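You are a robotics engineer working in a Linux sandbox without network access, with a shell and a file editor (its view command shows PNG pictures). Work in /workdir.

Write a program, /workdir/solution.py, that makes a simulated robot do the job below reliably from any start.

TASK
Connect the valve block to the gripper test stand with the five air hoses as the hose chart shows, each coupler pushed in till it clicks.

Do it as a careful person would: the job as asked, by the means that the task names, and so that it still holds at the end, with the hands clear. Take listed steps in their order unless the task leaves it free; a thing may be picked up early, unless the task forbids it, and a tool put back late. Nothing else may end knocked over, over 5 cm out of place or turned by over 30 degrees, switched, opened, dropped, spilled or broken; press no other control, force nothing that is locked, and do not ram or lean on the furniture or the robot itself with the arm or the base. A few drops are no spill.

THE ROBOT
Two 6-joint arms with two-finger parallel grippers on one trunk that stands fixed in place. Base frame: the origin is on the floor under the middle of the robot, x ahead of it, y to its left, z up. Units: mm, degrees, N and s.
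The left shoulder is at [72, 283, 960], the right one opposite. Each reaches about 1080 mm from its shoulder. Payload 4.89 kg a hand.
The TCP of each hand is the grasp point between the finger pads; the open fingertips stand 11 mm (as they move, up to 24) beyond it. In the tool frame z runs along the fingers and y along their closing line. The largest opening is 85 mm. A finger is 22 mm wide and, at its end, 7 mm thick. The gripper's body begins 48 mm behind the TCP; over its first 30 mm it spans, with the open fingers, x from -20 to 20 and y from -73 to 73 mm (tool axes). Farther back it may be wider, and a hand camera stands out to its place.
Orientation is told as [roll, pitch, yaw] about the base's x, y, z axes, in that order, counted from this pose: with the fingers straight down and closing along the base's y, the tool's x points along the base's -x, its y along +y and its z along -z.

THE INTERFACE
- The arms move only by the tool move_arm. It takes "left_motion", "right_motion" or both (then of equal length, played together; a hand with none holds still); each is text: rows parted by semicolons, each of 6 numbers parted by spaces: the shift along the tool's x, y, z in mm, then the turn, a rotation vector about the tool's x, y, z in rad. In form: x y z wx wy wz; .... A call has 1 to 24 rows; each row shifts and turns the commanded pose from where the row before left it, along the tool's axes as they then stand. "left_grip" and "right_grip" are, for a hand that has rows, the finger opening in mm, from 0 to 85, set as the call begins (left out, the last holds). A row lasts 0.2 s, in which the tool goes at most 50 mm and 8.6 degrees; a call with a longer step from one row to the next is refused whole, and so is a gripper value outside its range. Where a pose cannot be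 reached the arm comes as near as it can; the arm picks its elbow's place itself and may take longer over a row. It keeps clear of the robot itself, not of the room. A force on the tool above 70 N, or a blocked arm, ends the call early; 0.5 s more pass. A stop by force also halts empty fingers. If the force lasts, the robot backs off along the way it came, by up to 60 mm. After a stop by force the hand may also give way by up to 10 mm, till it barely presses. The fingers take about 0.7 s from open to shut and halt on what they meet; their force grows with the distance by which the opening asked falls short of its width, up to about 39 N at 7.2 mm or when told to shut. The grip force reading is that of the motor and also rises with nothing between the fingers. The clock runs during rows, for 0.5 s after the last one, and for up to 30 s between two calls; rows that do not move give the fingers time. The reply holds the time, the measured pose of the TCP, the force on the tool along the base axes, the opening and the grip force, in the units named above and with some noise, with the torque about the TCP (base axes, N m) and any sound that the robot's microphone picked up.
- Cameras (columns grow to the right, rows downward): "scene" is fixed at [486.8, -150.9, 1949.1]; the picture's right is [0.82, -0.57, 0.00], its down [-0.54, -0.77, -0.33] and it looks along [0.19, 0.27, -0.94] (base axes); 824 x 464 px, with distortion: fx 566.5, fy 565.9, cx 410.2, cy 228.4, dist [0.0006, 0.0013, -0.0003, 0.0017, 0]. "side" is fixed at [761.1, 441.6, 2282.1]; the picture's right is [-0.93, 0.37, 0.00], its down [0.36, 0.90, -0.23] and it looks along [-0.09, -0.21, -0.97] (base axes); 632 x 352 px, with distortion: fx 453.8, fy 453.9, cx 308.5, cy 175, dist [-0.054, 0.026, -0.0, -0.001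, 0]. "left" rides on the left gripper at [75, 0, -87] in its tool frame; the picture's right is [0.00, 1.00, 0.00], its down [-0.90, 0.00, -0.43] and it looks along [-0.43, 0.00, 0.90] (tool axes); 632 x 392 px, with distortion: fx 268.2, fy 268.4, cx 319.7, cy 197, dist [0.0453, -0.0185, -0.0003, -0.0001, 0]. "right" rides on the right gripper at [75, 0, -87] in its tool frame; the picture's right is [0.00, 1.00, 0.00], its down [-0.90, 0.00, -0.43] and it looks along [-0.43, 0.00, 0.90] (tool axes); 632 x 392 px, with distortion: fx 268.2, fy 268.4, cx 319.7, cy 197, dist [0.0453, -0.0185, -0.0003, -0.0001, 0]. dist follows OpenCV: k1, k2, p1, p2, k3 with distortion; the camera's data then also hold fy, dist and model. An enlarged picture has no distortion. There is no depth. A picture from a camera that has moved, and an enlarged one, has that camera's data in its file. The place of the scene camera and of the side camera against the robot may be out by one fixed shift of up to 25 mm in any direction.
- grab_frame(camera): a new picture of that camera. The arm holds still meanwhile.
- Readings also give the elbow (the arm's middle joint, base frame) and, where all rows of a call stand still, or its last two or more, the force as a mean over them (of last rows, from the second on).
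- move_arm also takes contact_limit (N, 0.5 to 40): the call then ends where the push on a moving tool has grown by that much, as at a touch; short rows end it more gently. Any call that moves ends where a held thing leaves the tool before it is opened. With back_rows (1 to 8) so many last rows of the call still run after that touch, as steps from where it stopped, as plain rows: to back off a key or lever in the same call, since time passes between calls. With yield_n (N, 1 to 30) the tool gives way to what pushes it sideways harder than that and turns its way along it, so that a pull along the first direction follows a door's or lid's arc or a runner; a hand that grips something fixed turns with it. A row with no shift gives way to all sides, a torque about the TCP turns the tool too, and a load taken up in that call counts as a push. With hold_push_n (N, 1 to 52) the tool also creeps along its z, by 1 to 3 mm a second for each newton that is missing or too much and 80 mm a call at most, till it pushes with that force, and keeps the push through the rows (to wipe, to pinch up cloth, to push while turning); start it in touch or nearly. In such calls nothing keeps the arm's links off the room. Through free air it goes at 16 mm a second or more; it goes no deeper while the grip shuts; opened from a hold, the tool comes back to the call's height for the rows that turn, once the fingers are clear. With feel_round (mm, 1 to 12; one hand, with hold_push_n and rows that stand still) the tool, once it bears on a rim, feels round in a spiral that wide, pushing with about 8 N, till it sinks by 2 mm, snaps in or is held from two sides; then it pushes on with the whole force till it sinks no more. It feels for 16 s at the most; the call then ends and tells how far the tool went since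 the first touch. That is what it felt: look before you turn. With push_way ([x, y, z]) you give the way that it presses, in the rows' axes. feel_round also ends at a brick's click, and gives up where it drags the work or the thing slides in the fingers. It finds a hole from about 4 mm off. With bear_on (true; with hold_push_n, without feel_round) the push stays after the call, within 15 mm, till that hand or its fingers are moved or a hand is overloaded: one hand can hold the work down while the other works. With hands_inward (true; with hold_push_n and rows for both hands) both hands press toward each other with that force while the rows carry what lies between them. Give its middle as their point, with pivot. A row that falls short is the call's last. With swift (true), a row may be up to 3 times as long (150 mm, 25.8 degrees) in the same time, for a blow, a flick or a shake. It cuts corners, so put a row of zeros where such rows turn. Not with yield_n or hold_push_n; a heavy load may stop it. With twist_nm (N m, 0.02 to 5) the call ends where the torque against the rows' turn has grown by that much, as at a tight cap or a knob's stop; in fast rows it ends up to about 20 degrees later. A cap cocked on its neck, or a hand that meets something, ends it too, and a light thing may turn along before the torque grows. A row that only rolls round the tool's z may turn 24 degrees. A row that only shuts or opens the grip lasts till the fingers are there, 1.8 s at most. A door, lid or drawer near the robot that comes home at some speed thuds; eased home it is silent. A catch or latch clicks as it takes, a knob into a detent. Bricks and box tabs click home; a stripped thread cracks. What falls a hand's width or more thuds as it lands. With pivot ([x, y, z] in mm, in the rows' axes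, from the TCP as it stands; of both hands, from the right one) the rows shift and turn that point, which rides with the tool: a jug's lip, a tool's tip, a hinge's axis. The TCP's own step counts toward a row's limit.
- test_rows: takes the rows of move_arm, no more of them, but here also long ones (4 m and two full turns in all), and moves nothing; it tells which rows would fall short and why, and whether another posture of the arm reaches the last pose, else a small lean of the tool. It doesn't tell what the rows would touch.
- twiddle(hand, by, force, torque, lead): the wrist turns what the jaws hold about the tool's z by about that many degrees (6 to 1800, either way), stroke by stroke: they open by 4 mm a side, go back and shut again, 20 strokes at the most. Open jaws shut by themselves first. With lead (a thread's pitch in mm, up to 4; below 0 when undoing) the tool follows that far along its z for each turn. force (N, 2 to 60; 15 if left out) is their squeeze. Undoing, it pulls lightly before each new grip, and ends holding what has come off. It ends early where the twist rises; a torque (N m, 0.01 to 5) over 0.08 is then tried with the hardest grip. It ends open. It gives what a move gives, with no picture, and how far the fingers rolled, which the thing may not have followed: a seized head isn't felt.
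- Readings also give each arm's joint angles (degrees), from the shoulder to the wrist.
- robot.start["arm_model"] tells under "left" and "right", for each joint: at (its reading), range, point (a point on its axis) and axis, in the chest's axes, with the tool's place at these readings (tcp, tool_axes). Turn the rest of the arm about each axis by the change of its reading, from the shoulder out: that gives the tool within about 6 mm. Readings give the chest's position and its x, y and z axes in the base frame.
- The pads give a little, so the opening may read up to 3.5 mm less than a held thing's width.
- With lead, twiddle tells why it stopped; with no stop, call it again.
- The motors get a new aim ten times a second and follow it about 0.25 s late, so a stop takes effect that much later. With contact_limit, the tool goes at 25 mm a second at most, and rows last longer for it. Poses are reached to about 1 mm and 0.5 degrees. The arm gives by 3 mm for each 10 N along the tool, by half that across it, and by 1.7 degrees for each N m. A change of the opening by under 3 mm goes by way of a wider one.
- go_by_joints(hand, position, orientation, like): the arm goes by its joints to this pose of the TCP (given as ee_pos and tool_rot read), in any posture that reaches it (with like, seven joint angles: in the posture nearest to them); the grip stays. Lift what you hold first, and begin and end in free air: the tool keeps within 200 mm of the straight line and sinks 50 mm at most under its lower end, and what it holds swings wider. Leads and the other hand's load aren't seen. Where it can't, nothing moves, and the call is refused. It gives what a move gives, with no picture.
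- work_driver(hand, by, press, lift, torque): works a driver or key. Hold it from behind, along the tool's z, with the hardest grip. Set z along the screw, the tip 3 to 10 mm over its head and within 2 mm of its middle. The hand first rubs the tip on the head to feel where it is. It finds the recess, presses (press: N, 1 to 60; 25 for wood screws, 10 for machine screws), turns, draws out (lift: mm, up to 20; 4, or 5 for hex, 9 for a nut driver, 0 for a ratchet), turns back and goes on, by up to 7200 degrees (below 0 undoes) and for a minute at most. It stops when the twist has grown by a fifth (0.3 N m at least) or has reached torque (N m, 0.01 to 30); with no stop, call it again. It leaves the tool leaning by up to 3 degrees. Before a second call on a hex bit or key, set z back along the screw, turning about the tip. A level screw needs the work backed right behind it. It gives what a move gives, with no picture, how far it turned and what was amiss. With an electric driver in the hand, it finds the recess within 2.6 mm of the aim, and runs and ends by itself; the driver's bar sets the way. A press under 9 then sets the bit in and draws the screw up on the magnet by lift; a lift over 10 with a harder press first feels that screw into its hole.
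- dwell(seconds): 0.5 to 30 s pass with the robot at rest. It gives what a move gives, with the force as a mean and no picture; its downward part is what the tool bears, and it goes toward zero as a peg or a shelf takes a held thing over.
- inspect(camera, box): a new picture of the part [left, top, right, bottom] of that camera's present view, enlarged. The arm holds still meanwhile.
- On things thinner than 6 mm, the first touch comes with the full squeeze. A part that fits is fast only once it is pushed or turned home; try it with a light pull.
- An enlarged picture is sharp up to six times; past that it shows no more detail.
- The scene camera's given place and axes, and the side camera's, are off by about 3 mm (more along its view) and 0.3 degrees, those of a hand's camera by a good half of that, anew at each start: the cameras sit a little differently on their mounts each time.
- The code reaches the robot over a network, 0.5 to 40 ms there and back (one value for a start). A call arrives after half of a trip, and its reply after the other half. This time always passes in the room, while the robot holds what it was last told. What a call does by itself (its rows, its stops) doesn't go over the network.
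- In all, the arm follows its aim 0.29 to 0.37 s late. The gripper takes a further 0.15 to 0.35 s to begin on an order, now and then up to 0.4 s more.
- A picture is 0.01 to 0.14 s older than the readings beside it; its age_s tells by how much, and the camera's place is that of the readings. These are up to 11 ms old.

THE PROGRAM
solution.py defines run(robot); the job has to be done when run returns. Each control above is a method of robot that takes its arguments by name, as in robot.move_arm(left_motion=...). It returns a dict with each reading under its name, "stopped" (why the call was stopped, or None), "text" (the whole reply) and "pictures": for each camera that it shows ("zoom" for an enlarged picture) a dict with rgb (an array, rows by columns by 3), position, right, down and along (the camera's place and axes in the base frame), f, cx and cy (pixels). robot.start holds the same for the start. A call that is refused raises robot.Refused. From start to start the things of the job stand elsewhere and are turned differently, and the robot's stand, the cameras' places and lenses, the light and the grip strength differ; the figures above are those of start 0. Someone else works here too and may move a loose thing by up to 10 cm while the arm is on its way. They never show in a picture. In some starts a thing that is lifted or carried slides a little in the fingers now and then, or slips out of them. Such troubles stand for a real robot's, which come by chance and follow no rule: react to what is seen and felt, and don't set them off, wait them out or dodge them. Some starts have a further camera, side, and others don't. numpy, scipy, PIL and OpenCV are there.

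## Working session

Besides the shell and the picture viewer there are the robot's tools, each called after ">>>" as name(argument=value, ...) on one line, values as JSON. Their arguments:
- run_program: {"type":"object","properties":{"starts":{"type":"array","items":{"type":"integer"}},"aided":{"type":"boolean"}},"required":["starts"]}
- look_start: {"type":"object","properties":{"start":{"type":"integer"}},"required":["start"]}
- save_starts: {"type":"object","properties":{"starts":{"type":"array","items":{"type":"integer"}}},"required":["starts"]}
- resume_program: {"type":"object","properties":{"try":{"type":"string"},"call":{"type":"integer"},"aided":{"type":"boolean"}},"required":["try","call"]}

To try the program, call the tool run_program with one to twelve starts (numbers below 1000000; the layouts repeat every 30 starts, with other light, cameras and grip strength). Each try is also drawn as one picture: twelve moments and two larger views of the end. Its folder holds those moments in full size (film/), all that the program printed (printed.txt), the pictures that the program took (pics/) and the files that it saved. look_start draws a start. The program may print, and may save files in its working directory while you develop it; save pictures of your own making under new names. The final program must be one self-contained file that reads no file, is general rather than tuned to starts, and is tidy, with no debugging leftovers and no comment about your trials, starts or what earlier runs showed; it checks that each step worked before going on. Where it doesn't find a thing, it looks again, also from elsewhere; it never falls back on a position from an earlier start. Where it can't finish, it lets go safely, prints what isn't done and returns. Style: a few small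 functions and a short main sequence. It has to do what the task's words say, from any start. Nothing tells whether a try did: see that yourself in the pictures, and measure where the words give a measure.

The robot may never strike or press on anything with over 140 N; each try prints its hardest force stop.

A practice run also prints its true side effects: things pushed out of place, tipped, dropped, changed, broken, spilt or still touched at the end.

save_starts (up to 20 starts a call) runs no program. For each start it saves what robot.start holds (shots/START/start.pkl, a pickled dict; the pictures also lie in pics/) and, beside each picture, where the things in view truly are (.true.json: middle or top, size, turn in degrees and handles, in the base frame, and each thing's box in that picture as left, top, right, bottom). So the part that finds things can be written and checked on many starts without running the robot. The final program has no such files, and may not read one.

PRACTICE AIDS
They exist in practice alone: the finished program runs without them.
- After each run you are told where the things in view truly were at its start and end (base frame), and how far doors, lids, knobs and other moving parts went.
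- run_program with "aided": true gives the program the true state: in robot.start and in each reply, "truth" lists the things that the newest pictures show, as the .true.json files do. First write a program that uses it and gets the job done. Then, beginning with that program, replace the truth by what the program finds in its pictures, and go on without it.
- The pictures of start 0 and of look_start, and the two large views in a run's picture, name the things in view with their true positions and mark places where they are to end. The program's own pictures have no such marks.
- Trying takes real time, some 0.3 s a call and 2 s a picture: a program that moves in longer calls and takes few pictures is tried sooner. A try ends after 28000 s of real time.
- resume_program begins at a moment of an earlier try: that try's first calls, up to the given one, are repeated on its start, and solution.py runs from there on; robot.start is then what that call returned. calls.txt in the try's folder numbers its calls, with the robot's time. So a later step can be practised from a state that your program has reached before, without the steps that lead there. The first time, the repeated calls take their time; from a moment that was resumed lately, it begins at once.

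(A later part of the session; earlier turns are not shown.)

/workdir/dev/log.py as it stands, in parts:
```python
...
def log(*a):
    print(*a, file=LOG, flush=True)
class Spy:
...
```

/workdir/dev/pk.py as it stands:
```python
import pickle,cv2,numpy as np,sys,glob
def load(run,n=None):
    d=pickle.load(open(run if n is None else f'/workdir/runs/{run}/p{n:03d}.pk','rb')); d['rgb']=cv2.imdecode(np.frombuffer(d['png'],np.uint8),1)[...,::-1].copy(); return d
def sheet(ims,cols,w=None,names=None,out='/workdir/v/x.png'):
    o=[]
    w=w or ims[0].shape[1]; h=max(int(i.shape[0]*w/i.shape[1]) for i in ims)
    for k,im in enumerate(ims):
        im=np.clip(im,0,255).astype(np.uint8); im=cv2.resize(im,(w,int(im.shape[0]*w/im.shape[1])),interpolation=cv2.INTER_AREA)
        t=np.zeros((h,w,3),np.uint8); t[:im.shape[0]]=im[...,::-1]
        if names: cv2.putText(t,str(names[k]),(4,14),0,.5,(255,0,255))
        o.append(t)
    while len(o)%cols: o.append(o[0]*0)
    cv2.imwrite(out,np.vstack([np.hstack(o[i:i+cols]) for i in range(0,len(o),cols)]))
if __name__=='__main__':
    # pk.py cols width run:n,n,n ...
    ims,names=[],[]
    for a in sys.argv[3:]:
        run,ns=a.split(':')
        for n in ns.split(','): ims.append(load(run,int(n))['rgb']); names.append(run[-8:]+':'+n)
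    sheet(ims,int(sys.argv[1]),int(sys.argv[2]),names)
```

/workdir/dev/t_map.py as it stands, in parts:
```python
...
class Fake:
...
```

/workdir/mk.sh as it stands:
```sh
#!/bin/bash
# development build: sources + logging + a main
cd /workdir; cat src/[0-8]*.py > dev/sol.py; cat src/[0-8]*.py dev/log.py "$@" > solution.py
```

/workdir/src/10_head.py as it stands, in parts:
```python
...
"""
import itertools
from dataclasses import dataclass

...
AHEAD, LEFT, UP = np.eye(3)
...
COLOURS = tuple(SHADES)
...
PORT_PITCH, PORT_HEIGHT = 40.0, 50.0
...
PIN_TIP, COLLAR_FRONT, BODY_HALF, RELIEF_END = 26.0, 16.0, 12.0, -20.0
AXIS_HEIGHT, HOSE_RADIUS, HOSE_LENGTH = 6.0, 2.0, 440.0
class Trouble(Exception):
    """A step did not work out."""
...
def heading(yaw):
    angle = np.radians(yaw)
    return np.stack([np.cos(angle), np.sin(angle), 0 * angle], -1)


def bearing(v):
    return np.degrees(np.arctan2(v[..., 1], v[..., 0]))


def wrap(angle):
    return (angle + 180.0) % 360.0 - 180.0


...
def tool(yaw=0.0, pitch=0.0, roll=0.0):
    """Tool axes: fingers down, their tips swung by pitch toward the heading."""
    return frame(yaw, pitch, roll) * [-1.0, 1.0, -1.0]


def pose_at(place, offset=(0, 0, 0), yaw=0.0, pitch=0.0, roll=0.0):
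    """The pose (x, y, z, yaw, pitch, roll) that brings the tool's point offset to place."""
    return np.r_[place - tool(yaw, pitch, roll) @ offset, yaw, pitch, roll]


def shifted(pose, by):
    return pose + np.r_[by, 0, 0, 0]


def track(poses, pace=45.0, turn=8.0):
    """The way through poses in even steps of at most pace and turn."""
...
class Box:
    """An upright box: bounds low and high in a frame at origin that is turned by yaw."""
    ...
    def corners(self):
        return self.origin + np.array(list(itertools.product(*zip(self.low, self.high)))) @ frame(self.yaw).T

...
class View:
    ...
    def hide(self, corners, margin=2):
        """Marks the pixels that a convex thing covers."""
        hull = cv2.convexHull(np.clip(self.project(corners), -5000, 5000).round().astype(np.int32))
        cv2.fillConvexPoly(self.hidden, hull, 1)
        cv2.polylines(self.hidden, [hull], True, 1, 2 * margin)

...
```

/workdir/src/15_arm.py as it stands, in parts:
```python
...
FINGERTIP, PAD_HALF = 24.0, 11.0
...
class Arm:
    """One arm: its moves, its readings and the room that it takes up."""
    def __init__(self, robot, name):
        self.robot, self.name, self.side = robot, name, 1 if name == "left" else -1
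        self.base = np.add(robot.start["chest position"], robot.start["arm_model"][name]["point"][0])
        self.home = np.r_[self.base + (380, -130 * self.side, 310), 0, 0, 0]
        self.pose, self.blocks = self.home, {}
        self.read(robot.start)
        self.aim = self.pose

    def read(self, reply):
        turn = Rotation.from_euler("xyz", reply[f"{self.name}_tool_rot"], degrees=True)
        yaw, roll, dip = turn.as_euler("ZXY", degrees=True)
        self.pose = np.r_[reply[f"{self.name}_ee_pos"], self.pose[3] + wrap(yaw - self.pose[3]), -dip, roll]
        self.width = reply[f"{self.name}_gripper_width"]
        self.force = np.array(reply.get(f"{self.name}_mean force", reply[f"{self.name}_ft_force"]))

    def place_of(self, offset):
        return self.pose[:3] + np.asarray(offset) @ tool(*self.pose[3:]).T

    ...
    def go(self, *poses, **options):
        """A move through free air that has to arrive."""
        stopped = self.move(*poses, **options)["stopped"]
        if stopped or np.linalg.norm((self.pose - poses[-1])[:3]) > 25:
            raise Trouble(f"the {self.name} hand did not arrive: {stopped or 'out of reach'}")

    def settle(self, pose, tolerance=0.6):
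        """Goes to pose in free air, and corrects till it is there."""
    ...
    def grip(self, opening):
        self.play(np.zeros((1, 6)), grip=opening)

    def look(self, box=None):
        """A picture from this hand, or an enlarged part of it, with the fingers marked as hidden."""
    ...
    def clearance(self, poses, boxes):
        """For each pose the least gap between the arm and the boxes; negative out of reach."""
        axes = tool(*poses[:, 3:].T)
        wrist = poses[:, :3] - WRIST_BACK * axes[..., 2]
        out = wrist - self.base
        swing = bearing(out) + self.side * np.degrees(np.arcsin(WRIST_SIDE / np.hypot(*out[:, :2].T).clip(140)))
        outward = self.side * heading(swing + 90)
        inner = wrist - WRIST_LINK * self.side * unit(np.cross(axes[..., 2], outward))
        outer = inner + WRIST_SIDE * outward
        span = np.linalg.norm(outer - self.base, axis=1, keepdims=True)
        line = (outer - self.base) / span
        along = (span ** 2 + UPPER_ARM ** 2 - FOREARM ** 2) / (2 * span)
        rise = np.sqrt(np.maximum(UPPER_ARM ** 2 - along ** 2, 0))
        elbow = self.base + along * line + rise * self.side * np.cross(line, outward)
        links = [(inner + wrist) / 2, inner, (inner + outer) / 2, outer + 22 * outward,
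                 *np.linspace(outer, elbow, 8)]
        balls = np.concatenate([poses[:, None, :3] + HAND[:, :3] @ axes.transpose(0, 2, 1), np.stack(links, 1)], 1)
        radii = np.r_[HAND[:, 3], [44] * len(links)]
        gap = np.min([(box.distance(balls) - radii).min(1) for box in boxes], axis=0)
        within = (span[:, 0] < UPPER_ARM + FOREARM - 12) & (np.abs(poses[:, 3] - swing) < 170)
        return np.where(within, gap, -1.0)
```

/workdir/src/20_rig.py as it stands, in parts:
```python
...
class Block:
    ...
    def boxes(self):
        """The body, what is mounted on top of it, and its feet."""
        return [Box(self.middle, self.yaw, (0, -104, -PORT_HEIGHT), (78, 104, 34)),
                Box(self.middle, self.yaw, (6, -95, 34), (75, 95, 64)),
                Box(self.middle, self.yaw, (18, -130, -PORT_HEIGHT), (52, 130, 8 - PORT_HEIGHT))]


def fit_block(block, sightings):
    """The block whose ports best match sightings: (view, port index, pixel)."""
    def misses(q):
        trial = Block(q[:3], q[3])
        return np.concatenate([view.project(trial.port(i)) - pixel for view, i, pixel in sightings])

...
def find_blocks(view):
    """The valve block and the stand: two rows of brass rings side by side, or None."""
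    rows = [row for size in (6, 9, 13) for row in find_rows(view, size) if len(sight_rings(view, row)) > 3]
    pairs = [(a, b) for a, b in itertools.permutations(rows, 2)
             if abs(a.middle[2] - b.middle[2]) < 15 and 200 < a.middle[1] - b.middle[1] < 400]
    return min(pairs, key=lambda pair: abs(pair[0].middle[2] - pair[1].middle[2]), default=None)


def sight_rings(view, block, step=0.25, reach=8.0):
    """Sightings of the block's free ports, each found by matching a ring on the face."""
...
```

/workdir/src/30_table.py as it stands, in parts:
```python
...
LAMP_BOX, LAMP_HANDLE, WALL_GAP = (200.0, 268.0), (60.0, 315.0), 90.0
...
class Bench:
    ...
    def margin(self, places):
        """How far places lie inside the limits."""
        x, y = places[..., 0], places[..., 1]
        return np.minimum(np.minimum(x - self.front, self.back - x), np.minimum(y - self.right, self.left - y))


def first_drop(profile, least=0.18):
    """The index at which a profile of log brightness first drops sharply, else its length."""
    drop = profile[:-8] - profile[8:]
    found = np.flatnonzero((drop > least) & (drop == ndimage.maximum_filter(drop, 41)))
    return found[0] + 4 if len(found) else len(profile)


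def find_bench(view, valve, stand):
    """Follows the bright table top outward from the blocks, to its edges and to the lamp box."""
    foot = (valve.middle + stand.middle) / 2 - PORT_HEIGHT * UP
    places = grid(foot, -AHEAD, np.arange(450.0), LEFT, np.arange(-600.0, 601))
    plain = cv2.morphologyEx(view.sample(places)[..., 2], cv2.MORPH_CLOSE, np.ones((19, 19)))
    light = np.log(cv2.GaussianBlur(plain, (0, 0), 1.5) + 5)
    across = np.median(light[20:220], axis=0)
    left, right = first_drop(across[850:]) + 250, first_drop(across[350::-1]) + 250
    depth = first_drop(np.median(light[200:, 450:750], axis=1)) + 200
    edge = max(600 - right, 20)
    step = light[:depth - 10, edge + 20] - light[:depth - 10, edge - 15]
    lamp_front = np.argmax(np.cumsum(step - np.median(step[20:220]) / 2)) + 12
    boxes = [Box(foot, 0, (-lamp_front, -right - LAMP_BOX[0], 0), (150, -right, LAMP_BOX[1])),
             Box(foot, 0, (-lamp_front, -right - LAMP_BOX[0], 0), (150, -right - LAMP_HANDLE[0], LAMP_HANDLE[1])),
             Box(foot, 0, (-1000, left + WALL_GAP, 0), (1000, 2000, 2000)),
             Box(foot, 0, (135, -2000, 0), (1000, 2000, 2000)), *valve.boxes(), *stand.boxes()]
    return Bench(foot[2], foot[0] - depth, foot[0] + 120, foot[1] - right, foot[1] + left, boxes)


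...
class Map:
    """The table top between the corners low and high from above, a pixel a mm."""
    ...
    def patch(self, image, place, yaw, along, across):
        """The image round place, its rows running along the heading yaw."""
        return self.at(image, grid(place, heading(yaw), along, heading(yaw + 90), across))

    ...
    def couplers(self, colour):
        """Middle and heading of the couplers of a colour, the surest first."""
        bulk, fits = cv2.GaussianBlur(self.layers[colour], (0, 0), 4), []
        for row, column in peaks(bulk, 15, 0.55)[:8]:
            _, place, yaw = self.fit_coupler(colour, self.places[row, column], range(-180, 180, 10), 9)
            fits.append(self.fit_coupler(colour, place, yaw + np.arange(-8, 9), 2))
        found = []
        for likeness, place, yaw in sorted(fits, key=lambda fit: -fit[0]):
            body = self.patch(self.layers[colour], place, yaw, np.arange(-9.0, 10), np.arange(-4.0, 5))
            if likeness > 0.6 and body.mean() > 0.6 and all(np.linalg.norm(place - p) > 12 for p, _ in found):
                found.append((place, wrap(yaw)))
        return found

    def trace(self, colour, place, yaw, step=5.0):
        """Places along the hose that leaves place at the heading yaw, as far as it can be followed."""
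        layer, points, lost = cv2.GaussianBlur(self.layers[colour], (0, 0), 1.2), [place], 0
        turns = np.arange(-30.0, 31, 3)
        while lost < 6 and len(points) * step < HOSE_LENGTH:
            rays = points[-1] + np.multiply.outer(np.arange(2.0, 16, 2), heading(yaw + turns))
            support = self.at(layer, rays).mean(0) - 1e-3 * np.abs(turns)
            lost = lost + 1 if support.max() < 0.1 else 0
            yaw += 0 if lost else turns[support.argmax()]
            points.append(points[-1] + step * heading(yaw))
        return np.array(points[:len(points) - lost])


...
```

View /workdir/v/x.png

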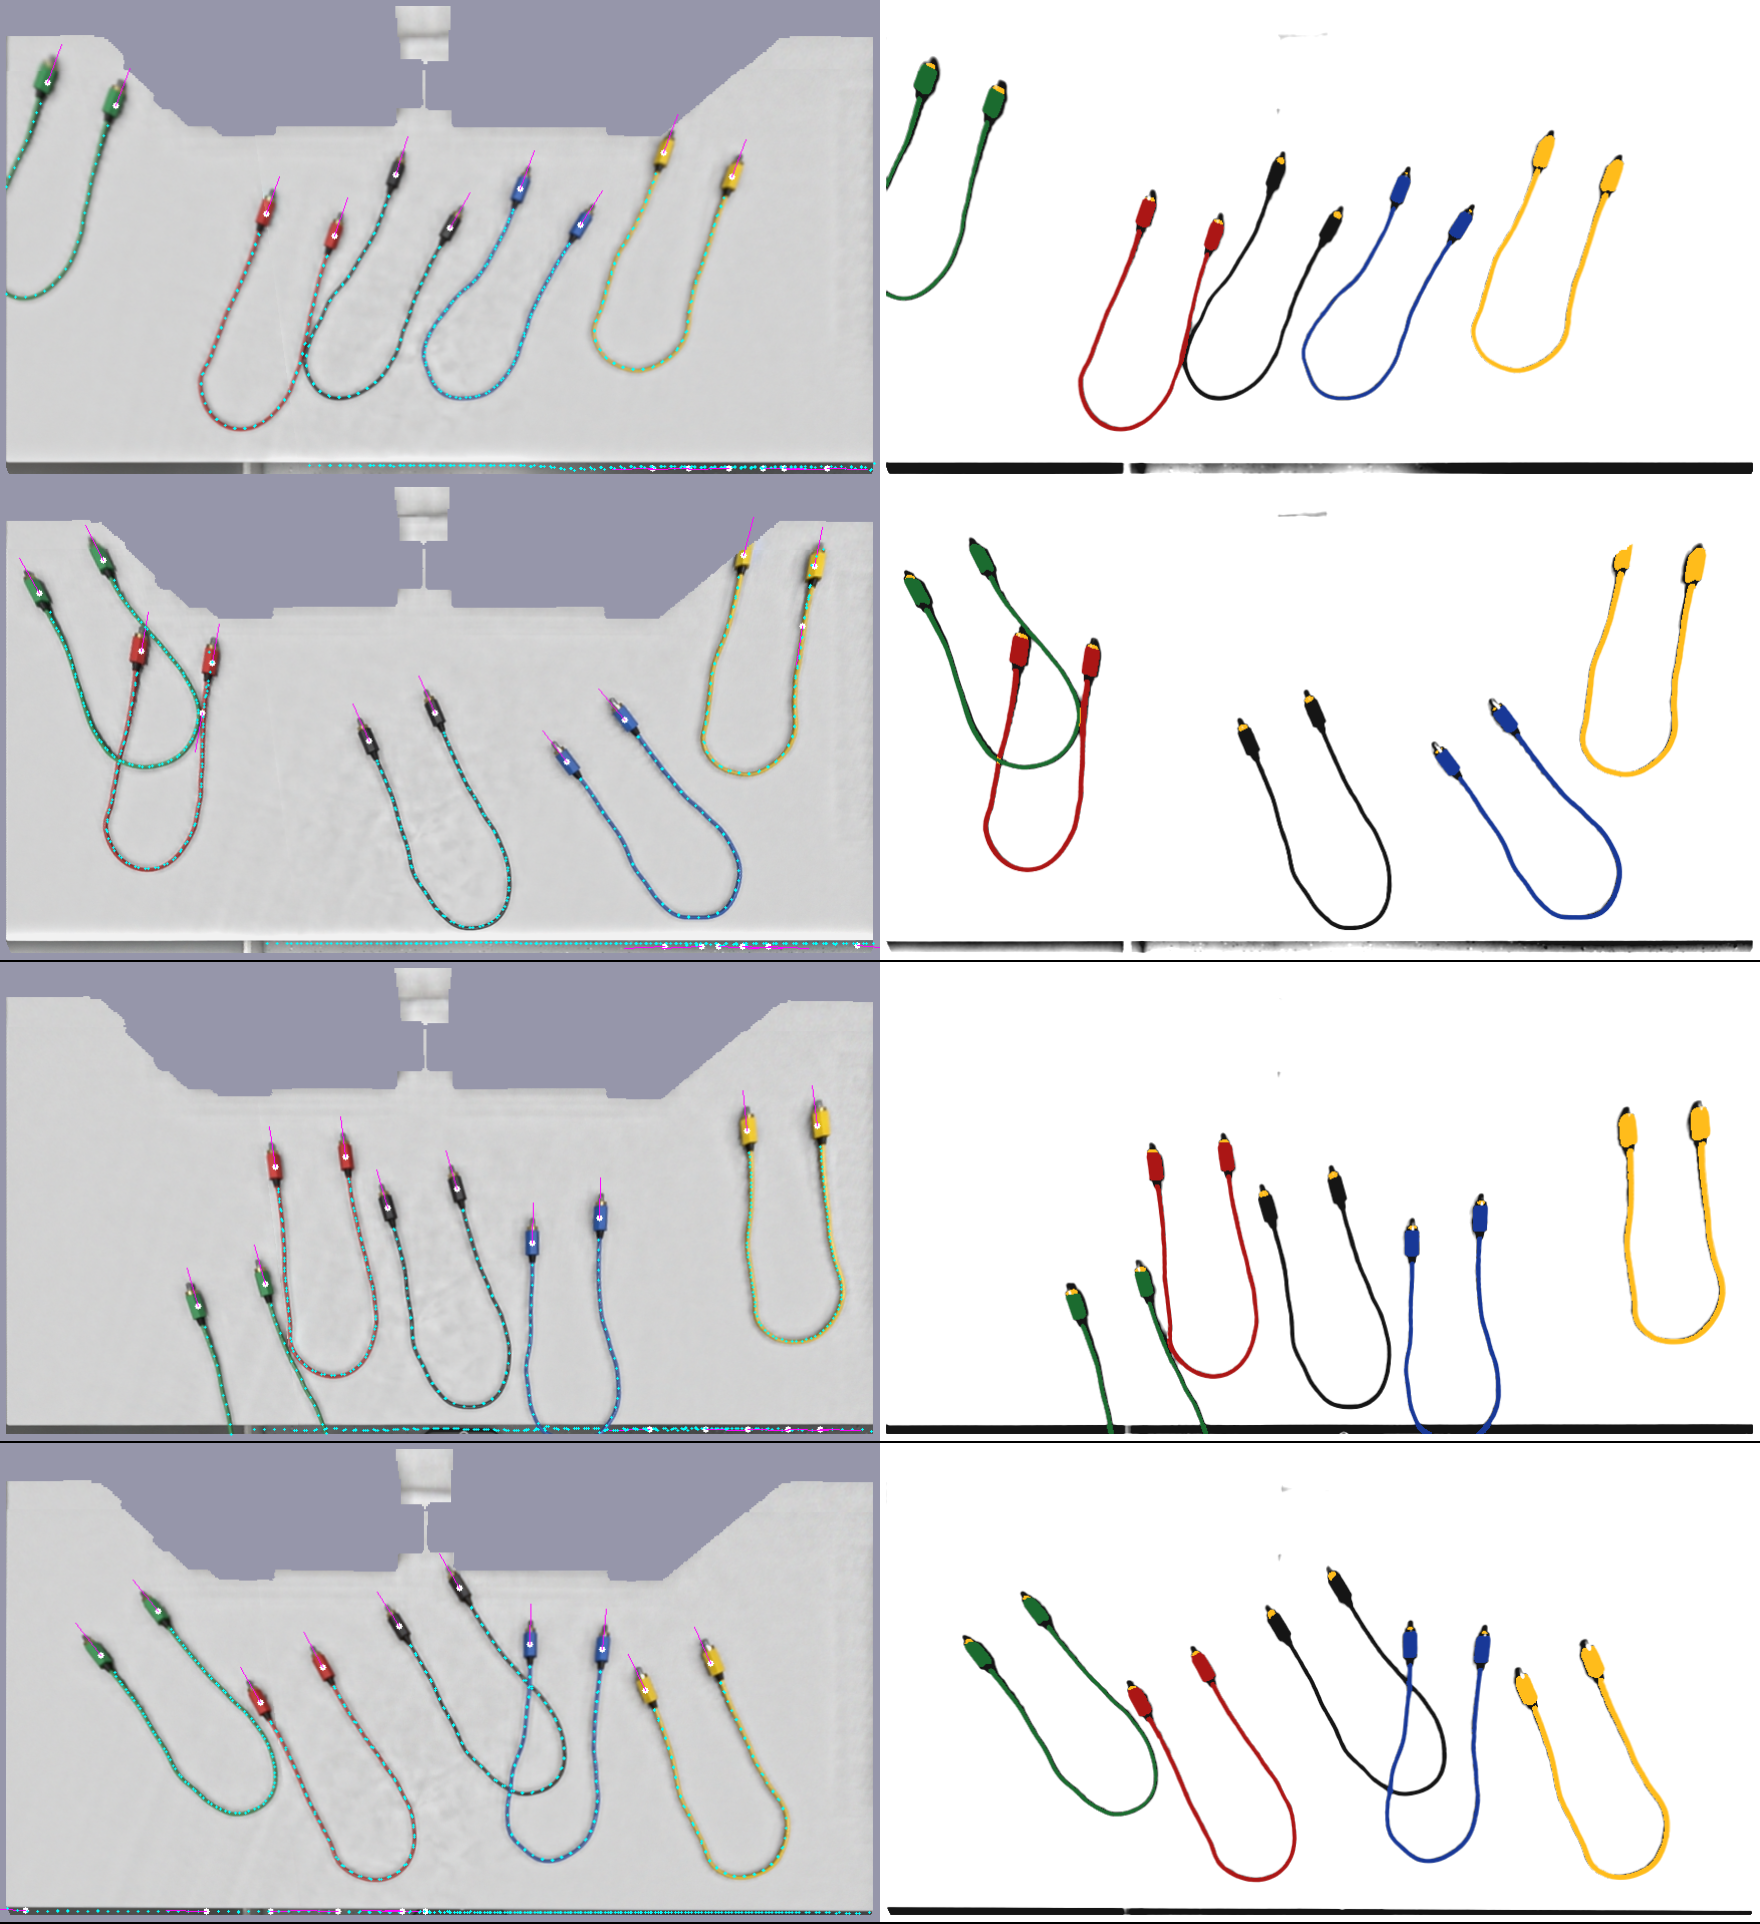

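```bash
cd /workdir && python - <<'E'
p='src/30_table.py'; s=open(p).read()
s=s.replace("ndimage.maximum_filter(drop, 41)","ndimage.maximum_filter(drop, 7)")
a=s.index("    edge = max(600 - right, 20)"); b=s.index("             Box(foot, 0, (-1000, left")
s=s[:a]+'''    boxes = [Box(foot, 0, (-depth, -right - LAMP_BOX[0], 0), (150, -right, LAMP_BOX[1])),
             Box(foot, 0, (-depth, -right - LAMP_BOX[0], 0), (150, -right - LAMP_HANDLE[0], LAMP_HANDLE[1])),
'''+s[b:]
s=s.replace("(1000, 2000, 2000)), *valve.boxes(), *stand.boxes()]","(1000, 2000, 2000))]")
s=s.replace('''            body = self.patch(self.layers[colour], place, yaw, np.arange(-9.0, 10), np.arange(-4.0, 5))
            if likeness > 0.6 and body.mean() > 0.6 and''','''            body = self.patch(solid, place, yaw, np.arange(-9.0, 10), np.arange(-4.0, 5))
            if likeness > 0.6 and body.mean() > 0.45 and''')
s=s.replace("        found = []\n","        found, solid = [], self.layers[colour] * (1 - self.shades.min(2))\n")
s=s.replace('''    def trace(self''','''    def fit_hose(self, colour, place, yaw, reach=10):
        """How well a straight piece of hose fits near place, and its middle and heading."""
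        fits, dark = [], self.layers[colour] * (1 - self.shades.min(2))
        for turn in range(-24, 25, 3):
            strip = self.patch(dark, place, yaw + turn, np.arange(-14.0, 15), np.arange(-reach - 1.0, reach + 2))
            profile = np.convolve(strip.mean(0), np.ones(3) / 3, "valid")
            fits.append((profile.max(), place + (profile.argmax() - reach) * heading(yaw + turn + 90), yaw + turn))
        return max(fits, key=lambda fit: fit[0])

    def has_finger_room(self, place, yaw, inner, outer):
        """Whether the table is bare from inner to outer on both sides of place."""
        across = np.arange(inner, outer + 1.0)
        strips = self.patch(self.cover, place, yaw, np.arange(-PAD_HALF - 2, PAD_HALF + 3), np.r_[-across, across])
        return np.count_nonzero(strips > 0.7) < 12

    def room(self, ignored=None):
        """For each pixel the distance to the nearest thing, but for those of an ignored colour."""
        things = sum(layer for colour, layer in self.layers.items() if colour != ignored) > 0.7
        things = cv2.morphologyEx(things.astype(np.uint8), cv2.MORPH_OPEN, np.ones((2, 2)))
        return ndimage.distance_transform_edt(self.seen & (things == 0))

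    def trace(self''')
open(p,'w').write(s)
p='src/15_arm.py'; s=open(p).read()
s=s.replace("self.base + (380, -130 * self.side, 310)","self.base + (340, -90 * self.side, 310)")
s=s.replace('''        return np.where(within, gap, -1.0)
''','''        return np.where(within, gap, -1.0)

    def can_follow(self, poses, boxes, gap=1.0):
        return self.clearance(track(poses, pace=15), boxes).min() > gap

    def route(self, start, goal, boxes):
        """The poses of a free way through the air, straight or drawn back on the way; None if there is none."""
        back = [np.r_[self.home[0] + 50, pose[1], self.home[2] - 60, pose[3:]] for pose in (start, goal)]
        ways = [[goal], [back[0], goal], [back[1], goal], [*back, goal]]
        gap = min(15.0, 0.8 * self.clearance(np.array([start, goal]), boxes).min())
        return next((way for way in ways if self.can_follow([start, *way], boxes, max(gap, 0))), None)
''')
open(p,'w').write(s)
E
cat > src/50_plan.py <<'E'
# ---------------------------------------------------------------- planning

VALVE, STAND = 0, 1
OPENING, HOSE_OPENING, GRIP_BEHIND = 24.0, 18.0, 2.0
HOVER, CARRY, SIGHTING, EASY_SPAN = 120.0, 64.0, 55.0, 370.0
PLUG_TILTS = [(6, 0), (14, 0), (6, 5), (6, -5), (14, 5), (14, -5)]
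HOSE_TILTS = [(0, 0), (10, 0), (-10, 0), (20, 0), (-20, 0), (30, 0), (-30, 0)]
SHIFT_TILTS = HOSE_TILTS + [(pitch, roll) for pitch in (0, 14, -14) for roll in (9, -9)]


@dataclass
class End:
    """A loose end of a hose, with the places along the hose from the coupler on."""
    colour: str
    block: int
    middle: np.ndarray
    yaw: float
    hose: np.ndarray
    in_sight: bool = True

    @property
    def key(self):
        return self.colour, self.block

    def box(self):
        return Box(self.middle, self.yaw, (RELIEF_END, -6, -AXIS_HEIGHT), (COLLAR_FRONT, 6, AXIS_HEIGHT))


@dataclass
class Grasp:
    """A grip on an end at place, which lies so far behind the coupler's middle and heads along yaw."""
    arm: Arm
    end: End
    place: np.ndarray
    yaw: float
    behind: float
    pitch: float
    roll: float
    flip: float = 0.0

    @property
    def on_hose(self):
        return self.behind > BODY_HALF

    def pose(self, place=None, yaw=None):
        """The hand's pose with its fingertips just over the table, here or elsewhere."""
        place, yaw = (self.place, self.yaw) if place is None else (place, yaw)
        opening, play, axis = (HOSE_OPENING, 0.0, HOSE_RADIUS) if self.on_hose else (OPENING, 0.7, AXIS_HEIGHT)
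        axes = tool(0, self.pitch, self.roll)
        lowest = np.abs(axes[2]) @ (PAD_HALF, opening / 2 + 7, FINGERTIP)
        depth = (lowest + play - axis) / -axes[2, 2]
        return pose_at(place + (axis - AXIS_HEIGHT) * UP, (0, 0, depth), yaw + self.flip, self.pitch, self.roll)

    def has_room(self, table):
        return table.has_finger_room(self.place, self.yaw, *((7, 18) if self.on_hose else (12, 20)))


@dataclass
class Move:
    """A grasp, and the place and heading to set it down at; with none, it goes into its port."""
    grasp: Grasp
    spot: tuple = None


def wound(yaw, block):
    """A coupler's heading, counted so that turning it back to zero puts no loop into its hose."""
    return wrap(yaw - 60) + 60 if block == VALVE else wrap(yaw + 60) - 60


class Planner:
    """Knows what is plugged in, and chooses the next move."""

    def __init__(self, arms, blocks, bench, ports):
        self.arms, self.blocks, self.bench, self.ports = arms, blocks, bench, ports
        self.plugged, self.misses, self.ends = set(), collections.Counter(), []

    def port(self, key):
        return self.blocks[key[1]].port(self.ports[key])

    def fixtures(self):
        """The blocks and the couplers in them."""
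        couplers = [Box(self.port(key), self.blocks[key[1]].yaw, (RELIEF_END - COLLAR_FRONT, -8, -8), (0, 8, 8))
                    for key in self.plugged]
        return [box for block in self.blocks for box in block.boxes()] + couplers

    def obstacles(self, arm, but=None):
        idle = [Box(other.home[:3], 0, (-150, -100, -30), (60, 100, 400)) for other in self.arms if other is not arm]
        loose = [end.box() for end in self.ends if end is not but and end.in_sight]
        return self.bench.boxes + self.fixtures() + idle + loose

    def partner(self, end):
        """Where the hose ends at its other coupler, if that is known."""
        key = (end.colour, 1 - end.block)
        if key in self.plugged:
            return self.port(key) + (RELIEF_END - COLLAR_FRONT) * heading(self.blocks[key[1]].yaw)
        return next((other.hose[0] for other in self.ends if other.key == key), None)

    def grasps(self, end, table, tilts, flips=(0,), on_hose=False):
        """The grips on the coupler, or else on its hose, that the fingers and an arm have room for."""
        if on_hose:
            hose = end.hose
            sites = [(hose[i], end.yaw + wrap(bearing(hose[i - 2] - hose[i + 2]) - end.yaw), 5.0 * i - RELIEF_END)
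                     for i in range(4, min(len(hose) - 3, 50), 2)]
        else:
            sites = [(end.middle - GRIP_BEHIND * heading(end.yaw), end.yaw, GRIP_BEHIND)] if end.in_sight else []
        for site, tilt, flip, arm in itertools.product(sites, tilts, flips, self.arms):
            grasp = Grasp(arm, end, *site, *tilt, flip)
            if self.bench.margin(grasp.place) > 15 and grasp.has_room(table) and self.can_reach(grasp):
                yield grasp

    def can_reach(self, grasp):
        pose = grasp.pose()
        poses = np.array([shifted(pose, height * UP) for height in (0, 30, 60, 90, HOVER)])
        return grasp.arm.clearance(poses, self.obstacles(grasp.arm, grasp.end)).min() > 2

    def lift(self, grasp):
        """The poses that take a gripped end up and away from the blocks."""
        pose = grasp.pose()
        slide = -min(grasp.behind, 50.0) * heading(grasp.yaw) + 12 * UP
        poses = [shifted(pose, 12 * UP), shifted(pose, slide)] if grasp.on_hose else [pose]
        poses.append(np.r_[poses[-1][:2], pose[2] + CARRY, pose[3:]])
        clear = min(block.middle[0] for block in self.blocks) - SIGHTING - PIN_TIP - grasp.behind
        return poses + [np.r_[min(poses[-1][0], clear), poses[-1][1:]]]

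    def approach(self, arm, key, tip, pitch):
        """The poses from which the port is sighted and entered with the pin's tip at that place in the hand."""
        block = arm.blocks[key[1]]
        port, inward = block.port(self.ports[key]), heading(block.yaw)
        places = (port - SIGHTING * inward + (CARRY + AXIS_HEIGHT - PORT_HEIGHT) * UP, port - 5 * inward)
        for roll in (0, 7, -7, 14, -14):
            poses = [pose_at(place, tip, block.yaw, pitch, roll) for place in places]
            if arm.can_follow([*poses, shifted(poses[-1], 12 * inward)], self.obstacles(arm), 0):
                return poses
        return None

    def plug_move(self, end, table):
        """A move that takes the end straight into its port, or None."""
        for grasp in self.grasps(end, table, PLUG_TILTS):
            if end.block in grasp.arm.blocks:
                poses = self.approach(grasp.arm, end.key, usual_tip(grasp), grasp.pitch)
                if poses and grasp.arm.can_follow([*self.lift(grasp), poses[0]], self.obstacles(grasp.arm, end)):
                    return Move(grasp)
        return None

    def spots(self, end, table):
        """Free places and headings to set the end down at, the best first."""
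        places, room = table.places[::15, ::15].reshape(-1, 3), table.room(end.colour)[::15, ::15].ravel()
        other, toward = self.partner(end), 1 if end.block == VALVE else -1
        other = end.hose[-1] if other is None else other
        span = np.linalg.norm(places - other, axis=1)
        other_port = self.port((end.colour, 1 - end.block))
        cost = (0.4 * np.linalg.norm(places - self.port(end.key), axis=1) + 6 * np.maximum(55 - room, 0)
                + 2 * np.maximum(span - EASY_SPAN + 30, 0) + 2 * np.maximum(toward * (other_port - places)[:, 1] + 60, 0))
        free = (room > 24) & (self.bench.margin(places) > 55) & (places[:, 0] < other_port[0] - 90)
        free &= (span < EASY_SPAN) | ((end.colour, 1 - end.block) not in self.plugged)
        free &= np.linalg.norm(places - end.middle, axis=1) > 40
        for index in np.flatnonzero(free)[np.argsort(cost[free])]:
            away = wound(bearing(places[index] - other), end.block)
            yield places[index], np.clip(away, -90, 90) * min(span[index] / EASY_SPAN, 1)

    def shift_move(self, end, table):
        """A move that lays the end where it can be taken up for its port, or None."""
        def handy(place, yaw):
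            grasps = [Grasp(arm, end, place, yaw, GRIP_BEHIND, *PLUG_TILTS[0]) for arm in self.arms
                      if end.block in arm.blocks]
            return any(self.can_reach(grasp) and self.approach(grasp.arm, end.key, usual_tip(grasp), grasp.pitch)
                       for grasp in grasps)

        spots = list(itertools.islice((spot for spot in self.spots(end, table) if handy(*spot)), 25))
        grasps = itertools.chain(self.grasps(end, table, SHIFT_TILTS, (0, 180, -180)),
                                 self.grasps(end, table, HOSE_TILTS, (0, 180, -180), on_hose=True))
        grasps = list(itertools.islice(grasps, 30))
        skip = 5 * (self.misses[end.key] // 2) % max(len(grasps), 1)
        for grasp, (place, yaw) in itertools.product(grasps[skip:] + grasps[:skip], spots):
            move = Move(grasp, (place - min(grasp.behind, 100) * heading(yaw), yaw))
            if (self.bench.margin(move.spot[0]) > 25
                    and grasp.arm.can_follow(self.delivery(move), self.obstacles(grasp.arm, end))):
                return move
        return None

    def delivery(self, move):
        """The poses that carry a gripped end to its spot."""
        down = shifted(move.grasp.pose(*move.spot), 3 * UP)
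        return [*self.lift(move.grasp), shifted(down, CARRY * UP), down]

    def crosses(self, end):
        """Whether the end would pass its loose partner on the wrong side on the way to its port."""
        other, toward = self.partner(end), 1 if end.block == VALVE else -1
        loose = (end.colour, 1 - end.block) not in self.plugged
        return loose and other is not None and toward * (other - self.port(end.key))[1] > 20

    def effort(self, end):
        """Short ways come first, and hoses that are half done."""
        half_done = (end.colour, 1 - end.block) in self.plugged
        return np.linalg.norm(end.middle - self.port(end.key)) - 100 * half_done + 150 * self.misses[end.key]

    def choose(self, table):
        ends = sorted((end for end in self.ends if not self.crosses(end)), key=self.effort)
        direct = (self.plug_move(end, table) for end in ends if self.misses[end.key] % 3 != 2)
        return next(filter(None, itertools.chain(direct, (self.shift_move(end, table) for end in ends))), None)


def usual_tip(grasp):
    """Where the pin's tip is in tool axes, if the grasp goes as planned."""
    pose = grasp.pose()
    return (grasp.place + (PIN_TIP + grasp.behind) * heading(grasp.yaw) - pose[:3]) @ tool(*pose[3:])


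E
cat > src/60_work.py <<'E'
# ---------------------------------------------------------------- looking round

def locate_blocks(arm):
    """Looks ahead, from several places if need be, till both blocks are found."""
    for x, y, z, pitch in [(600, 130, 1120, 45), (520, 130, 1150, 45), (620, 20, 1120, 50), (620, 240, 1120, 50)]:
        arm.go(np.array([x, y, z, 0, pitch, 0.0]), grip=85, rest=2)
        view = arm.look()
        blocks = find_blocks(view)
        if blocks:
            return [fit_block(block, sight_rings(view, block)) for block in blocks]
    raise Trouble("the valve block and the stand were not found")


def measure_block(arm, block, aside=0.0):
    """The block as this hand's camera sees it in the attitude of plugging, which cancels its mounting error."""
    sightings = []
    for back, up in ((45, 110), (110, 80)):
        place = block.middle - back * heading(block.yaw) + aside * block.left + up * UP
        arm.go(pose_at(place, yaw=block.yaw, pitch=PLUG_TILTS[0][0]), grip=85, rest=2)
        sightings += sight_rings(arm.look((140, 120, 500, 343)), block)
    if len(sightings) < 4:
        raise Trouble(f"the {arm.name} hand does not see the ports")
    return fit_block(block, sightings)


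def lookout(blocks, shift=(0, 0, 0)):
    """The pose from which a hand camera overlooks the table."""
    return pose_at((blocks[VALVE].middle + blocks[STAND].middle) / 2 + (-165, -15, 300) + shift, pitch=-5)


def travel(plan, arm, goal, **options):
    way = arm.route(arm.aim, goal, plan.obstacles(arm))
    if way is None:
        raise Trouble(f"the {arm.name} hand has no free way")
    arm.go(*way, **options)


def map_table(plan, views, low, high):
    for view, box in itertools.product(views, plan.fixtures()):
        view.hide(box.corners())
    return Map(views, plan.bench, low, high)


def survey(plan, shift=(0, 0, 0)):
    """Maps the whole table from the left hand and notes the loose ends."""
    left, right = plan.arms
    if np.abs(right.aim - right.home).max() > 1:
        travel(plan, right, right.home)
    travel(plan, left, lookout(plan.blocks, shift), grip=4, rest=2)
    views = [left.look((0, 0, 330, 290)), left.look((302, 0, 632, 290))]
    bench = plan.bench
    table = map_table(plan, views, (bench.front, bench.right), (bench.back, bench.left))
    plan.ends = [end for colour in COLOURS for end in loose_ends(plan, table, colour, views[0])]
    return table


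def loose_ends(plan, table, colour, view):
    """The hose's ends that are not plugged in.  One that is out of sight is found by following the hose."""
    blocks = [block for block in (VALVE, STAND) if (colour, block) not in plan.plugged]
    found = [(place, yaw, table.trace(colour, place + RELIEF_END * heading(yaw), yaw + 180), True)
             for place, yaw in (table.couplers(colour)[:len(blocks)] if blocks else [])]
    if len(found) < len(blocks) and (found or len(blocks) == 1):
        if found:
            hose = found[0][2]
        else:
            ray = plan.partner(End(colour, blocks[0], None, 0, None)) - view.position
            start = view.position + ray * (table.origin[2] - view.position[2]) / ray[2]
            hose = table.trace(colour, start, plan.blocks[0].yaw + 180)
        if len(hose) > 12:
            found.append((hose[-1], bearing(hose[-1] - hose[-5]), hose[::-1], False))
    found.sort(key=lambda end: -end[0][1])
    if len(found) < len(blocks):
        return []
    return [End(colour, block, place, wound(yaw, block), hose, in_sight)
            for block, (place, yaw, hose, in_sight) in zip(blocks, found)]


def feel_table(plan, table):
    """Touches a bare spot lightly to learn the table's exact height."""
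    arm, room = plan.arms[0], table.room()[::10, ::10].ravel()
    for place in table.places[::10, ::10].reshape(-1, 3)[np.argsort(-room)]:
        pose = pose_at(place - AXIS_HEIGHT * UP, (0, 0, FINGERTIP))
        if arm.can_follow([shifted(pose, HOVER * UP), pose], plan.obstacles(arm), 20):
            travel(plan, arm, shifted(pose, HOVER * UP), grip=14)
            arm.go(shifted(pose, 9 * UP), pace=30)
            if arm.move(shifted(pose, -6 * UP), pace=1, contact_limit=3)["stopped"]:
                plan.bench.height = arm.pose[2] - FINGERTIP
            arm.go(shifted(pose, HOVER * UP))
            return


# ---------------------------------------------------------------- handling

def look_closer(plan, grasp):
    """The grasp as corrected by a picture from right above it."""
    table = map_table(plan, [grasp.arm.look()], grasp.place - 90, grasp.place + 90)
    if grasp.on_hose:
        fit, place, yaw = table.fit_hose(grasp.end.colour, grasp.place, grasp.yaw)
        found = [(place, yaw)] if fit > 0.3 else []
    else:
        found = [(middle - grasp.behind * heading(yaw), yaw) for middle, yaw in table.couplers(grasp.end.colour)]
    for place, yaw in found:
        closer = replace(grasp, place=place, yaw=grasp.yaw + wrap(yaw - grasp.yaw))
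        log('   closer', place, round(yaw), 'was', grasp.place, round(grasp.yaw), 'room', closer.has_room(table), 'reach', plan.can_reach(closer))  #DBG
        if (np.linalg.norm(place - grasp.place) < 20 and abs(closer.yaw - grasp.yaw) < 30
                and closer.has_room(table) and plan.can_reach(closer)):
            return closer
    raise Trouble("it does not lie as expected")


def pick_up(plan, grasp):
    """Grips the end; gives the grasp as it was made."""
    arm = grasp.arm
    travel(plan, arm, shifted(grasp.pose(), HOVER * UP), grip=HOSE_OPENING if grasp.on_hose else OPENING, rest=2)
    grasp = look_closer(plan, grasp)
    pose = grasp.pose()
    arm.go(shifted(pose, HOVER * UP), shifted(pose, 30 * UP), pace=30)
    arm.settle(shifted(pose, 16 * UP), 1.0)
    arm.move(pose, pace=2.5, contact_limit=6)
    if arm.pose[2] > pose[2] + 2:
        raise Trouble("the fingers met something")
    arm.grip(0)
    if not (arm.width < 5.5 if grasp.on_hose else 10.5 < arm.width < 15.5):
        raise Trouble(f"the fingers shut to {arm.width} mm")
    return grasp


def let_go(plan, arm):
    """Opens the fingers a little and rises clear of everything."""
    arm.grip(max(arm.width + 9, HOSE_OPENING) if arm.width < HOSE_OPENING - 2 else arm.width)
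    clear = plan.bench.height + FINGERTIP + HOVER
    if arm.pose[2] < clear:
        away = -8 * AHEAD if arm.pose[2] > plan.bench.height + FINGERTIP + 30 else 0 * AHEAD
        arm.go(shifted(arm.aim, away + 25 * UP), np.r_[(arm.aim[:3] + away)[:2], clear, arm.aim[3:]], pace=25)


def push_home(arm, tip, port, inward):
    """Pushes the pin into the port; tells whether it clicked."""
    def depth():
        return (arm.place_of(tip) - port) @ inward

    for limit in (16, 26):
        reply = arm.move(shifted(arm.aim, (13 - depth()) * inward), pace=1.2, contact_limit=limit, rest=2)
        log('   push depth', round(depth(), 1), 'miss', arm.place_of(tip) - port)  #DBG
        if "snap" in reply["text"]:
            return True
        if depth() < 3:
            break
    return False


def plug_in(plan, grasp):
    arm, key = grasp.arm, grasp.end.key
    block = arm.blocks[key[1]]
    port, inward = block.port(plan.ports[key]), heading(block.yaw)
    tip, pitch = (grasp.place + (PIN_TIP + grasp.behind) * heading(grasp.yaw) - arm.pose[:3]) @ tool(*arm.pose[3:]), grasp.pitch
    tip[1] = 0
    arm.look((255, 195, 385, 300))  #DBG
    poses = plan.approach(arm, key, tip, pitch)
    arm.go(*plan.lift(grasp), poses[0], pace=22, rest=2)
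    for attempt in range(3):
        view = arm.look((255, 195, 385, 300))
        log('   usual tip', tip, pitch)  #DBG
        arm.settle(poses[1])
        if push_home(arm, tip, port, inward):
            return
        arm.go(shifted(arm.aim, -15 * inward), poses[0], pace=10, rest=2)
        poses[1][2] += (1.5, -3, 0)[attempt]
    raise Trouble("the coupler did not click")


def carry_out(plan, move):
    arm = move.grasp.arm
    for other in plan.arms:
        if other is not arm and np.abs(other.aim - other.home).max() > 1:
            travel(plan, other, other.home)
    try:
        grasp = pick_up(plan, move.grasp)
        if move.spot is None:
            plug_in(plan, grasp)
            plan.plugged.add(grasp.end.key)
        else:
            *way, down = plan.delivery(replace(move, grasp=grasp))
            arm.go(*way, shifted(down, 12 * UP), pace=22)
            arm.move(down, pace=3, contact_limit=6)
    finally:
        let_go(plan, arm)


def connect(plan):
    """Looks and makes one move at a time, till all ten couplers are in."""
    for turn in range(40):
        table = survey(plan)
        log('ENDS', [(e.colour, e.block, e.middle[:2].round().tolist(), round(e.yaw), len(e.hose), e.in_sight) for e in plan.ends])  #DBG
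        if len(plan.plugged) == len(plan.ports):
            return
        move = plan.choose(table)
        if move is None:
            log('NO MOVE')  #DBG
            return
        g = move.grasp; log('MOVE', turn, g.end.key, g.arm.name, g.place, round(g.yaw), 'behind', g.behind, g.pitch, g.roll, g.flip, 'spot', move.spot and (move.spot[0], round(move.spot[1])))  #DBG
        try:
            carry_out(plan, move)
        except Trouble as trouble:
            log('TROUBLE', trouble)  #DBG
            plan.misses[move.grasp.end.key] += 1


E
cat > src/80_main.py <<'E'
def run(robot):
    robot = Spy(robot)  #DBG
    left, right = arms = Arm(robot, "left"), Arm(robot, "right")
    right.go(right.home)
    valve, stand = locate_blocks(left)
    blocks = measure_block(left, valve), measure_block(left, stand, aside=PORT_PITCH)
    left.blocks = dict(enumerate(blocks))
    ports = {}
    for i, (colour, j) in enumerate(zip(("red", "blue", "yellow", "green", "black"), (1, 0, 3, 4, 2))):
        ports[colour, VALVE], ports[colour, STAND] = i, j
    left.go(lookout(blocks), grip=4, rest=2)
    plan = Planner(arms, blocks, find_bench(left.look(), *blocks), ports)
    feel_table(plan, survey(plan))
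    travel(plan, left, left.home)
    right.blocks[STAND] = measure_block(right, blocks[STAND])
    log('SETUP', left.blocks, right.blocks, plan.bench.height, plan.bench.front, plan.bench.left, plan.bench.right)  #DBG
    connect(plan)
    log('DONE', len(plan.plugged), dict(plan.misses))  #DBG
E
sed -i 's/^import itertools/import collections\nimport itertools/; s/from dataclasses import dataclass/from dataclasses import dataclass, replace/' src/10_head.py
./mk.sh; cat > dev/t_plan.py <<'E'
import sys,pickle,glob,time; sys.path.insert(0,'dev')
from t_map import *
for s in (13,15,16,17,19,20):
    run=f'012_start{s}'; f=view(run,1); bl=[fit_block(b,sight_rings(f,b)) for b in find_blocks(f)]
    bench=find_bench(view(run,7),*bl); bench.height=860
    arms=[Arm(Fake(None),n) for n in ('left','right')]; arms[0].blocks=dict(enumerate(bl)); arms[1].blocks={1:bl[1]}
    ports={}
    for i,(c,j) in enumerate(zip(("red","blue","yellow","green","black"),(1,0,3,4,2))): ports[c,0],ports[c,1]=i,j
    plan=Planner(arms,bl,bench,ports); vs=[view(run,n) for n in (8,9,7)]
    m=map_table(plan,vs,(bench.front,bench.right),(bench.back,bench.left))
    plan.ends=[e for c in COLOURS for e in loose_ends(plan,m,c,vs[0])]
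    print(s,round(bench.front-bl[0].middle[0]),bench.right)
    for e in plan.ends:
        t=time.time(); mv=plan.plug_move(e,m) or plan.shift_move(e,m); g=mv and mv.grasp
        print('  ',e.key,e.middle[:2],round(e.yaw),e.in_sight,'X' if plan.crosses(e) else '',mv and (g.arm.name,g.behind,g.pitch,g.roll,g.flip,mv.spot and (mv.spot[0][:2],round(mv.spot[1])), len(g.arm.route(g.arm.home,shifted(g.pose(),HOVER*UP),plan.obstacles(g.arm)) or [])),round(time.time()-t,1))
E
python dev/t_plan.py
```

```text
13 -344 -329.762259479466
   ('red', 0) [750.4 281.3] -19 True  ('left', 2.0, 6, 0, 0, None, 1) 0.0
   ('red', 1) [727.8 214.2] -19 True  ('left', 2.0, 6, 0, 0, None, 1) 0.0
   ('yellow', 0) [ 811.6 -115.4] -20 True  ('left', 2.0, 14, 0, 0, None, 1) 0.1
   ('yellow', 1) [ 786.7 -183.1] -21 True X ('left', 2.0, 20, 0, 0, (array([ 738.8, -104.3]), -13), 1) 2.0
   ('green', 0) [881.5 499.2] -21 True X None 1.7
   ('green', 1) [858.8 431.8] -21 True  ('left', 2.0, 6, 0, 0, None, 1) 0.1
   ('blue', 0) [774.7  27.9] -20 True  ('left', 2.0, 6, 0, 0, None, 1) 0.0
   ('blue', 1) [738.6 -32.3] -32 True X ('left', 2.0, 6, 0, 0, None, 1) 0.0
   ('black', 0) [788.8 152.2] -19 True  ('left', 2.0, 6, 0, 0, None, 1) 0.0
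   ('black', 1) [735.6  97.7] -29 True  ('left', 2.0, 6, 0, 0, None, 1) 0.0
15 -344 -381.92380734096474
   ('red', 0) [789.7 358.1] -10 True  ('left', 40.0, 0, 0, 0, (array([699.3, 243.3]), -15), 1) 0.9
   ('red', 1) [778.9 287.3] -9 True  ('left', 2.0, 6, 0, 0, None, 1) 0.0
   ('yellow', 0) [ 886.7 -247.3] -15 True  ('left', 80.0, 30, 0, 0, (array([ 628. , -116.8]), 86), 1) 4.5
   ('yellow', 1) [ 875.2 -317.8] -12 True X ('left', 170.0, 30, 0, 0, (array([696.2, -97.8]), 65), 1) 7.3
   ('green', 0) [847.9 459.7] 29 True X ('left', 2.0, 30, 0, 0, (array([736.8, 201.5]), 54), 1) 3.1
   ('green', 1) [881.4 396.6] 29 True  ('left', 2.0, 6, 0, 0, None, 1) 0.1
   ('blue', 0) [679. -70.] 37 True  ('left', 2.0, 6, 0, 0, None, 1) 0.0
   ('blue', 1) [ 721.1 -127.5] 39 True X ('left', 2.0, 6, 0, 0, None, 1) 0.0
   ('black', 0) [700.  129.4] 23 True  ('left', 2.0, 6, 0, 0, None, 1) 0.0
   ('black', 1) [728.  63.] 23 True  ('left', 2.0, 6, 0, 0, None, 1) 0.0
16 -345 -377.7084706197445
   ('red', 0) [710.5 224.5] 8 True  ('left', 2.0, 6, 0, 0, None, 1) 0.0
   ('red', 1) [720.6 154.1] 8 True  ('left', 2.0, 6, 0, 0, None, 1) 0.0
   ('yellow', 0) [ 746.3 -245.9] 5 True  ('left', 2.0, 30, 0, 0, (array([705. , -19.6]), 74), 1) 2.6
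   ('yellow', 1) [ 752.1 -317.1] 5 True X ('right', 200.0, 20, 0, 0, (array([ 583.5, -128.6]), -23), 2) 6.6
   ('green', 0) [571.2 301.1] 17 True X ('left', 2.0, 6, 0, 0, None, 1) 0.0
   ('green', 1) [593.8 234.3] 15 True  ('left', 120.0, 0, 0, 0, (array([493. , 130.2]), -62), 1) 0.8
   ('blue', 0) [635.6 -31.7] -1 True  ('left', 2.0, 6, 0, 0, None, 1) 0.0
   ('blue', 1) [659.5 -99.7] -3 True X ('left', 2.0, 6, 0, 0, None, 1) 0.0
   ('black', 0) [669.6 112.3] 17 True  ('left', 2.0, 6, 0, 0, None, 1) 0.0
   ('black', 1) [688.4  43.3] 16 True  ('left', 2.0, 6, 0, 0, None, 1) 0.0
17 -346 -376.6992645765247
   ('red', 0) [608.5 239.3] 30 True  ('left', 80.0, 0, 0, 0, (array([563. , 360.7]), 65), 1) 0.7
   ('red', 1) [642.5 176.3] 29 True  ('left', 2.0, 6, 0, 0, None, 1) 0.0
   ('yellow', 0) [ 620.5 -143.7] 23 True  ('left', 2.0, 6, 0, 0, None, 1) 0.0
   ('yellow', 1) [ 646.7 -208.6] 25 True X ('left', 2.0, 6, 0, 0, None, 1) 0.0
   ('green', 0) [655.4 397.9] 39 True X ('left', 2.0, 6, 0, 0, None, 1) 0.0
   ('green', 1) [698. 341.] 39 True  ('left', 2.0, 6, 0, 0, None, 1) 0.0
   ('blue', 0) [666.5 -28.7] -1 True  ('left', 2.0, 6, 0, 0, None, 1) 0.0
   ('blue', 1) [661.4 -99.9] -6 True X ('left', 2.0, 6, 0, 0, None, 1) 0.0
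   ('black', 0) [683.2 101.3] 32 True  ('left', 2.0, 6, 0, 0, None, 1) 0.0
   ('black', 1) [722.2  41.3] 31 True  ('left', 2.0, 14, -5, 0, None, 1) 0.1
19 -345 -276.23980774766966
   ('red', 0) [612.3 342.2] 33 True  ('left', 2.0, 6, 0, 0, None, 1) 0.0
   ('red', 1) [650.  281.3] 32 True  ('left', 2.0, 6, 0, 0, None, 1) 0.0
   ('yellow', 0) [ 792.8 -157.7] -31 True  ('left', 2.0, 14, 0, 0, None, 1) 0.1
   ('yellow', 1) [ 758.9 -220.2] -30 True X ('left', 2.0, 20, 0, 0, (array([652.6, -65.1]), -36), 1) 2.7
   ('green', 0) [790.1 548. ] -39 True X None 1.2
   ('green', 1) [748.8 489.3] -39 True  ('left', 40.0, 0, 0, 0, (array([638.8, 258.8]), -89), 1) 1.3
   ('blue', 0) [607.1  54.8] -5 True  ('left', 2.0, 6, 0, 0, None, 1) 0.0
   ('blue', 1) [610.1  -9.2] -3 True X ('left', 2.0, 6, 0, 0, None, 1) 0.0
   ('black', 0) [628.1 175.1] 18 True  ('left', 2.0, 6, 0, 0, None, 1) 0.0
   ('black', 1) [642.1 109.1] 16 True  ('left', 2.0, 6, 0, 0, None, 1) 0.0
20 -346 -381.3778209227039
   ('red', 0) [789.2 257.6] -2 True  ('left', 2.0, 6, 0, 0, None, 1) 0.0
   ('red', 1) [786.2 188.6] 3 True  ('left', 2.0, 6, 0, 0, None, 1) 0.0
   ('yellow', 0) [ 721.9 -197.4] 13 True  ('left', 2.0, 14, -5, 0, None, 1) 0.1
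   ('yellow', 1) [ 736.8 -267.4] 14 True X ('left', 70.0, 30, 0, 0, (array([ 642.1, -157.9]), 14), 0) 5.0
   ('green', 0) [788.7 405.3] 34 True X ('left', 2.0, 6, 0, 0, None, 1) 0.0
   ('green', 1) [824.4 344.6] 29 True  ('left', 2.0, 20, 0, 0, (array([754.9,  55.6]), -83), 1) 2.2
   ('blue', 0) [770.2 -14.2] -9 True  ('left', 2.0, 6, 0, 0, None, 1) 0.0
   ('blue', 1) [759.2 -85.2] -9 True X ('left', 2.0, 6, 0, 0, None, 1) 0.0
   ('black', 0) [703.8 216.3] 15 True  ('left', 2.0, 6, 0, 0, None, 1) 0.0
   ('black', 1) [724.  145.2] 16 True  ('left', 2.0, 6, 0, 0, None, 1) 0.0
```

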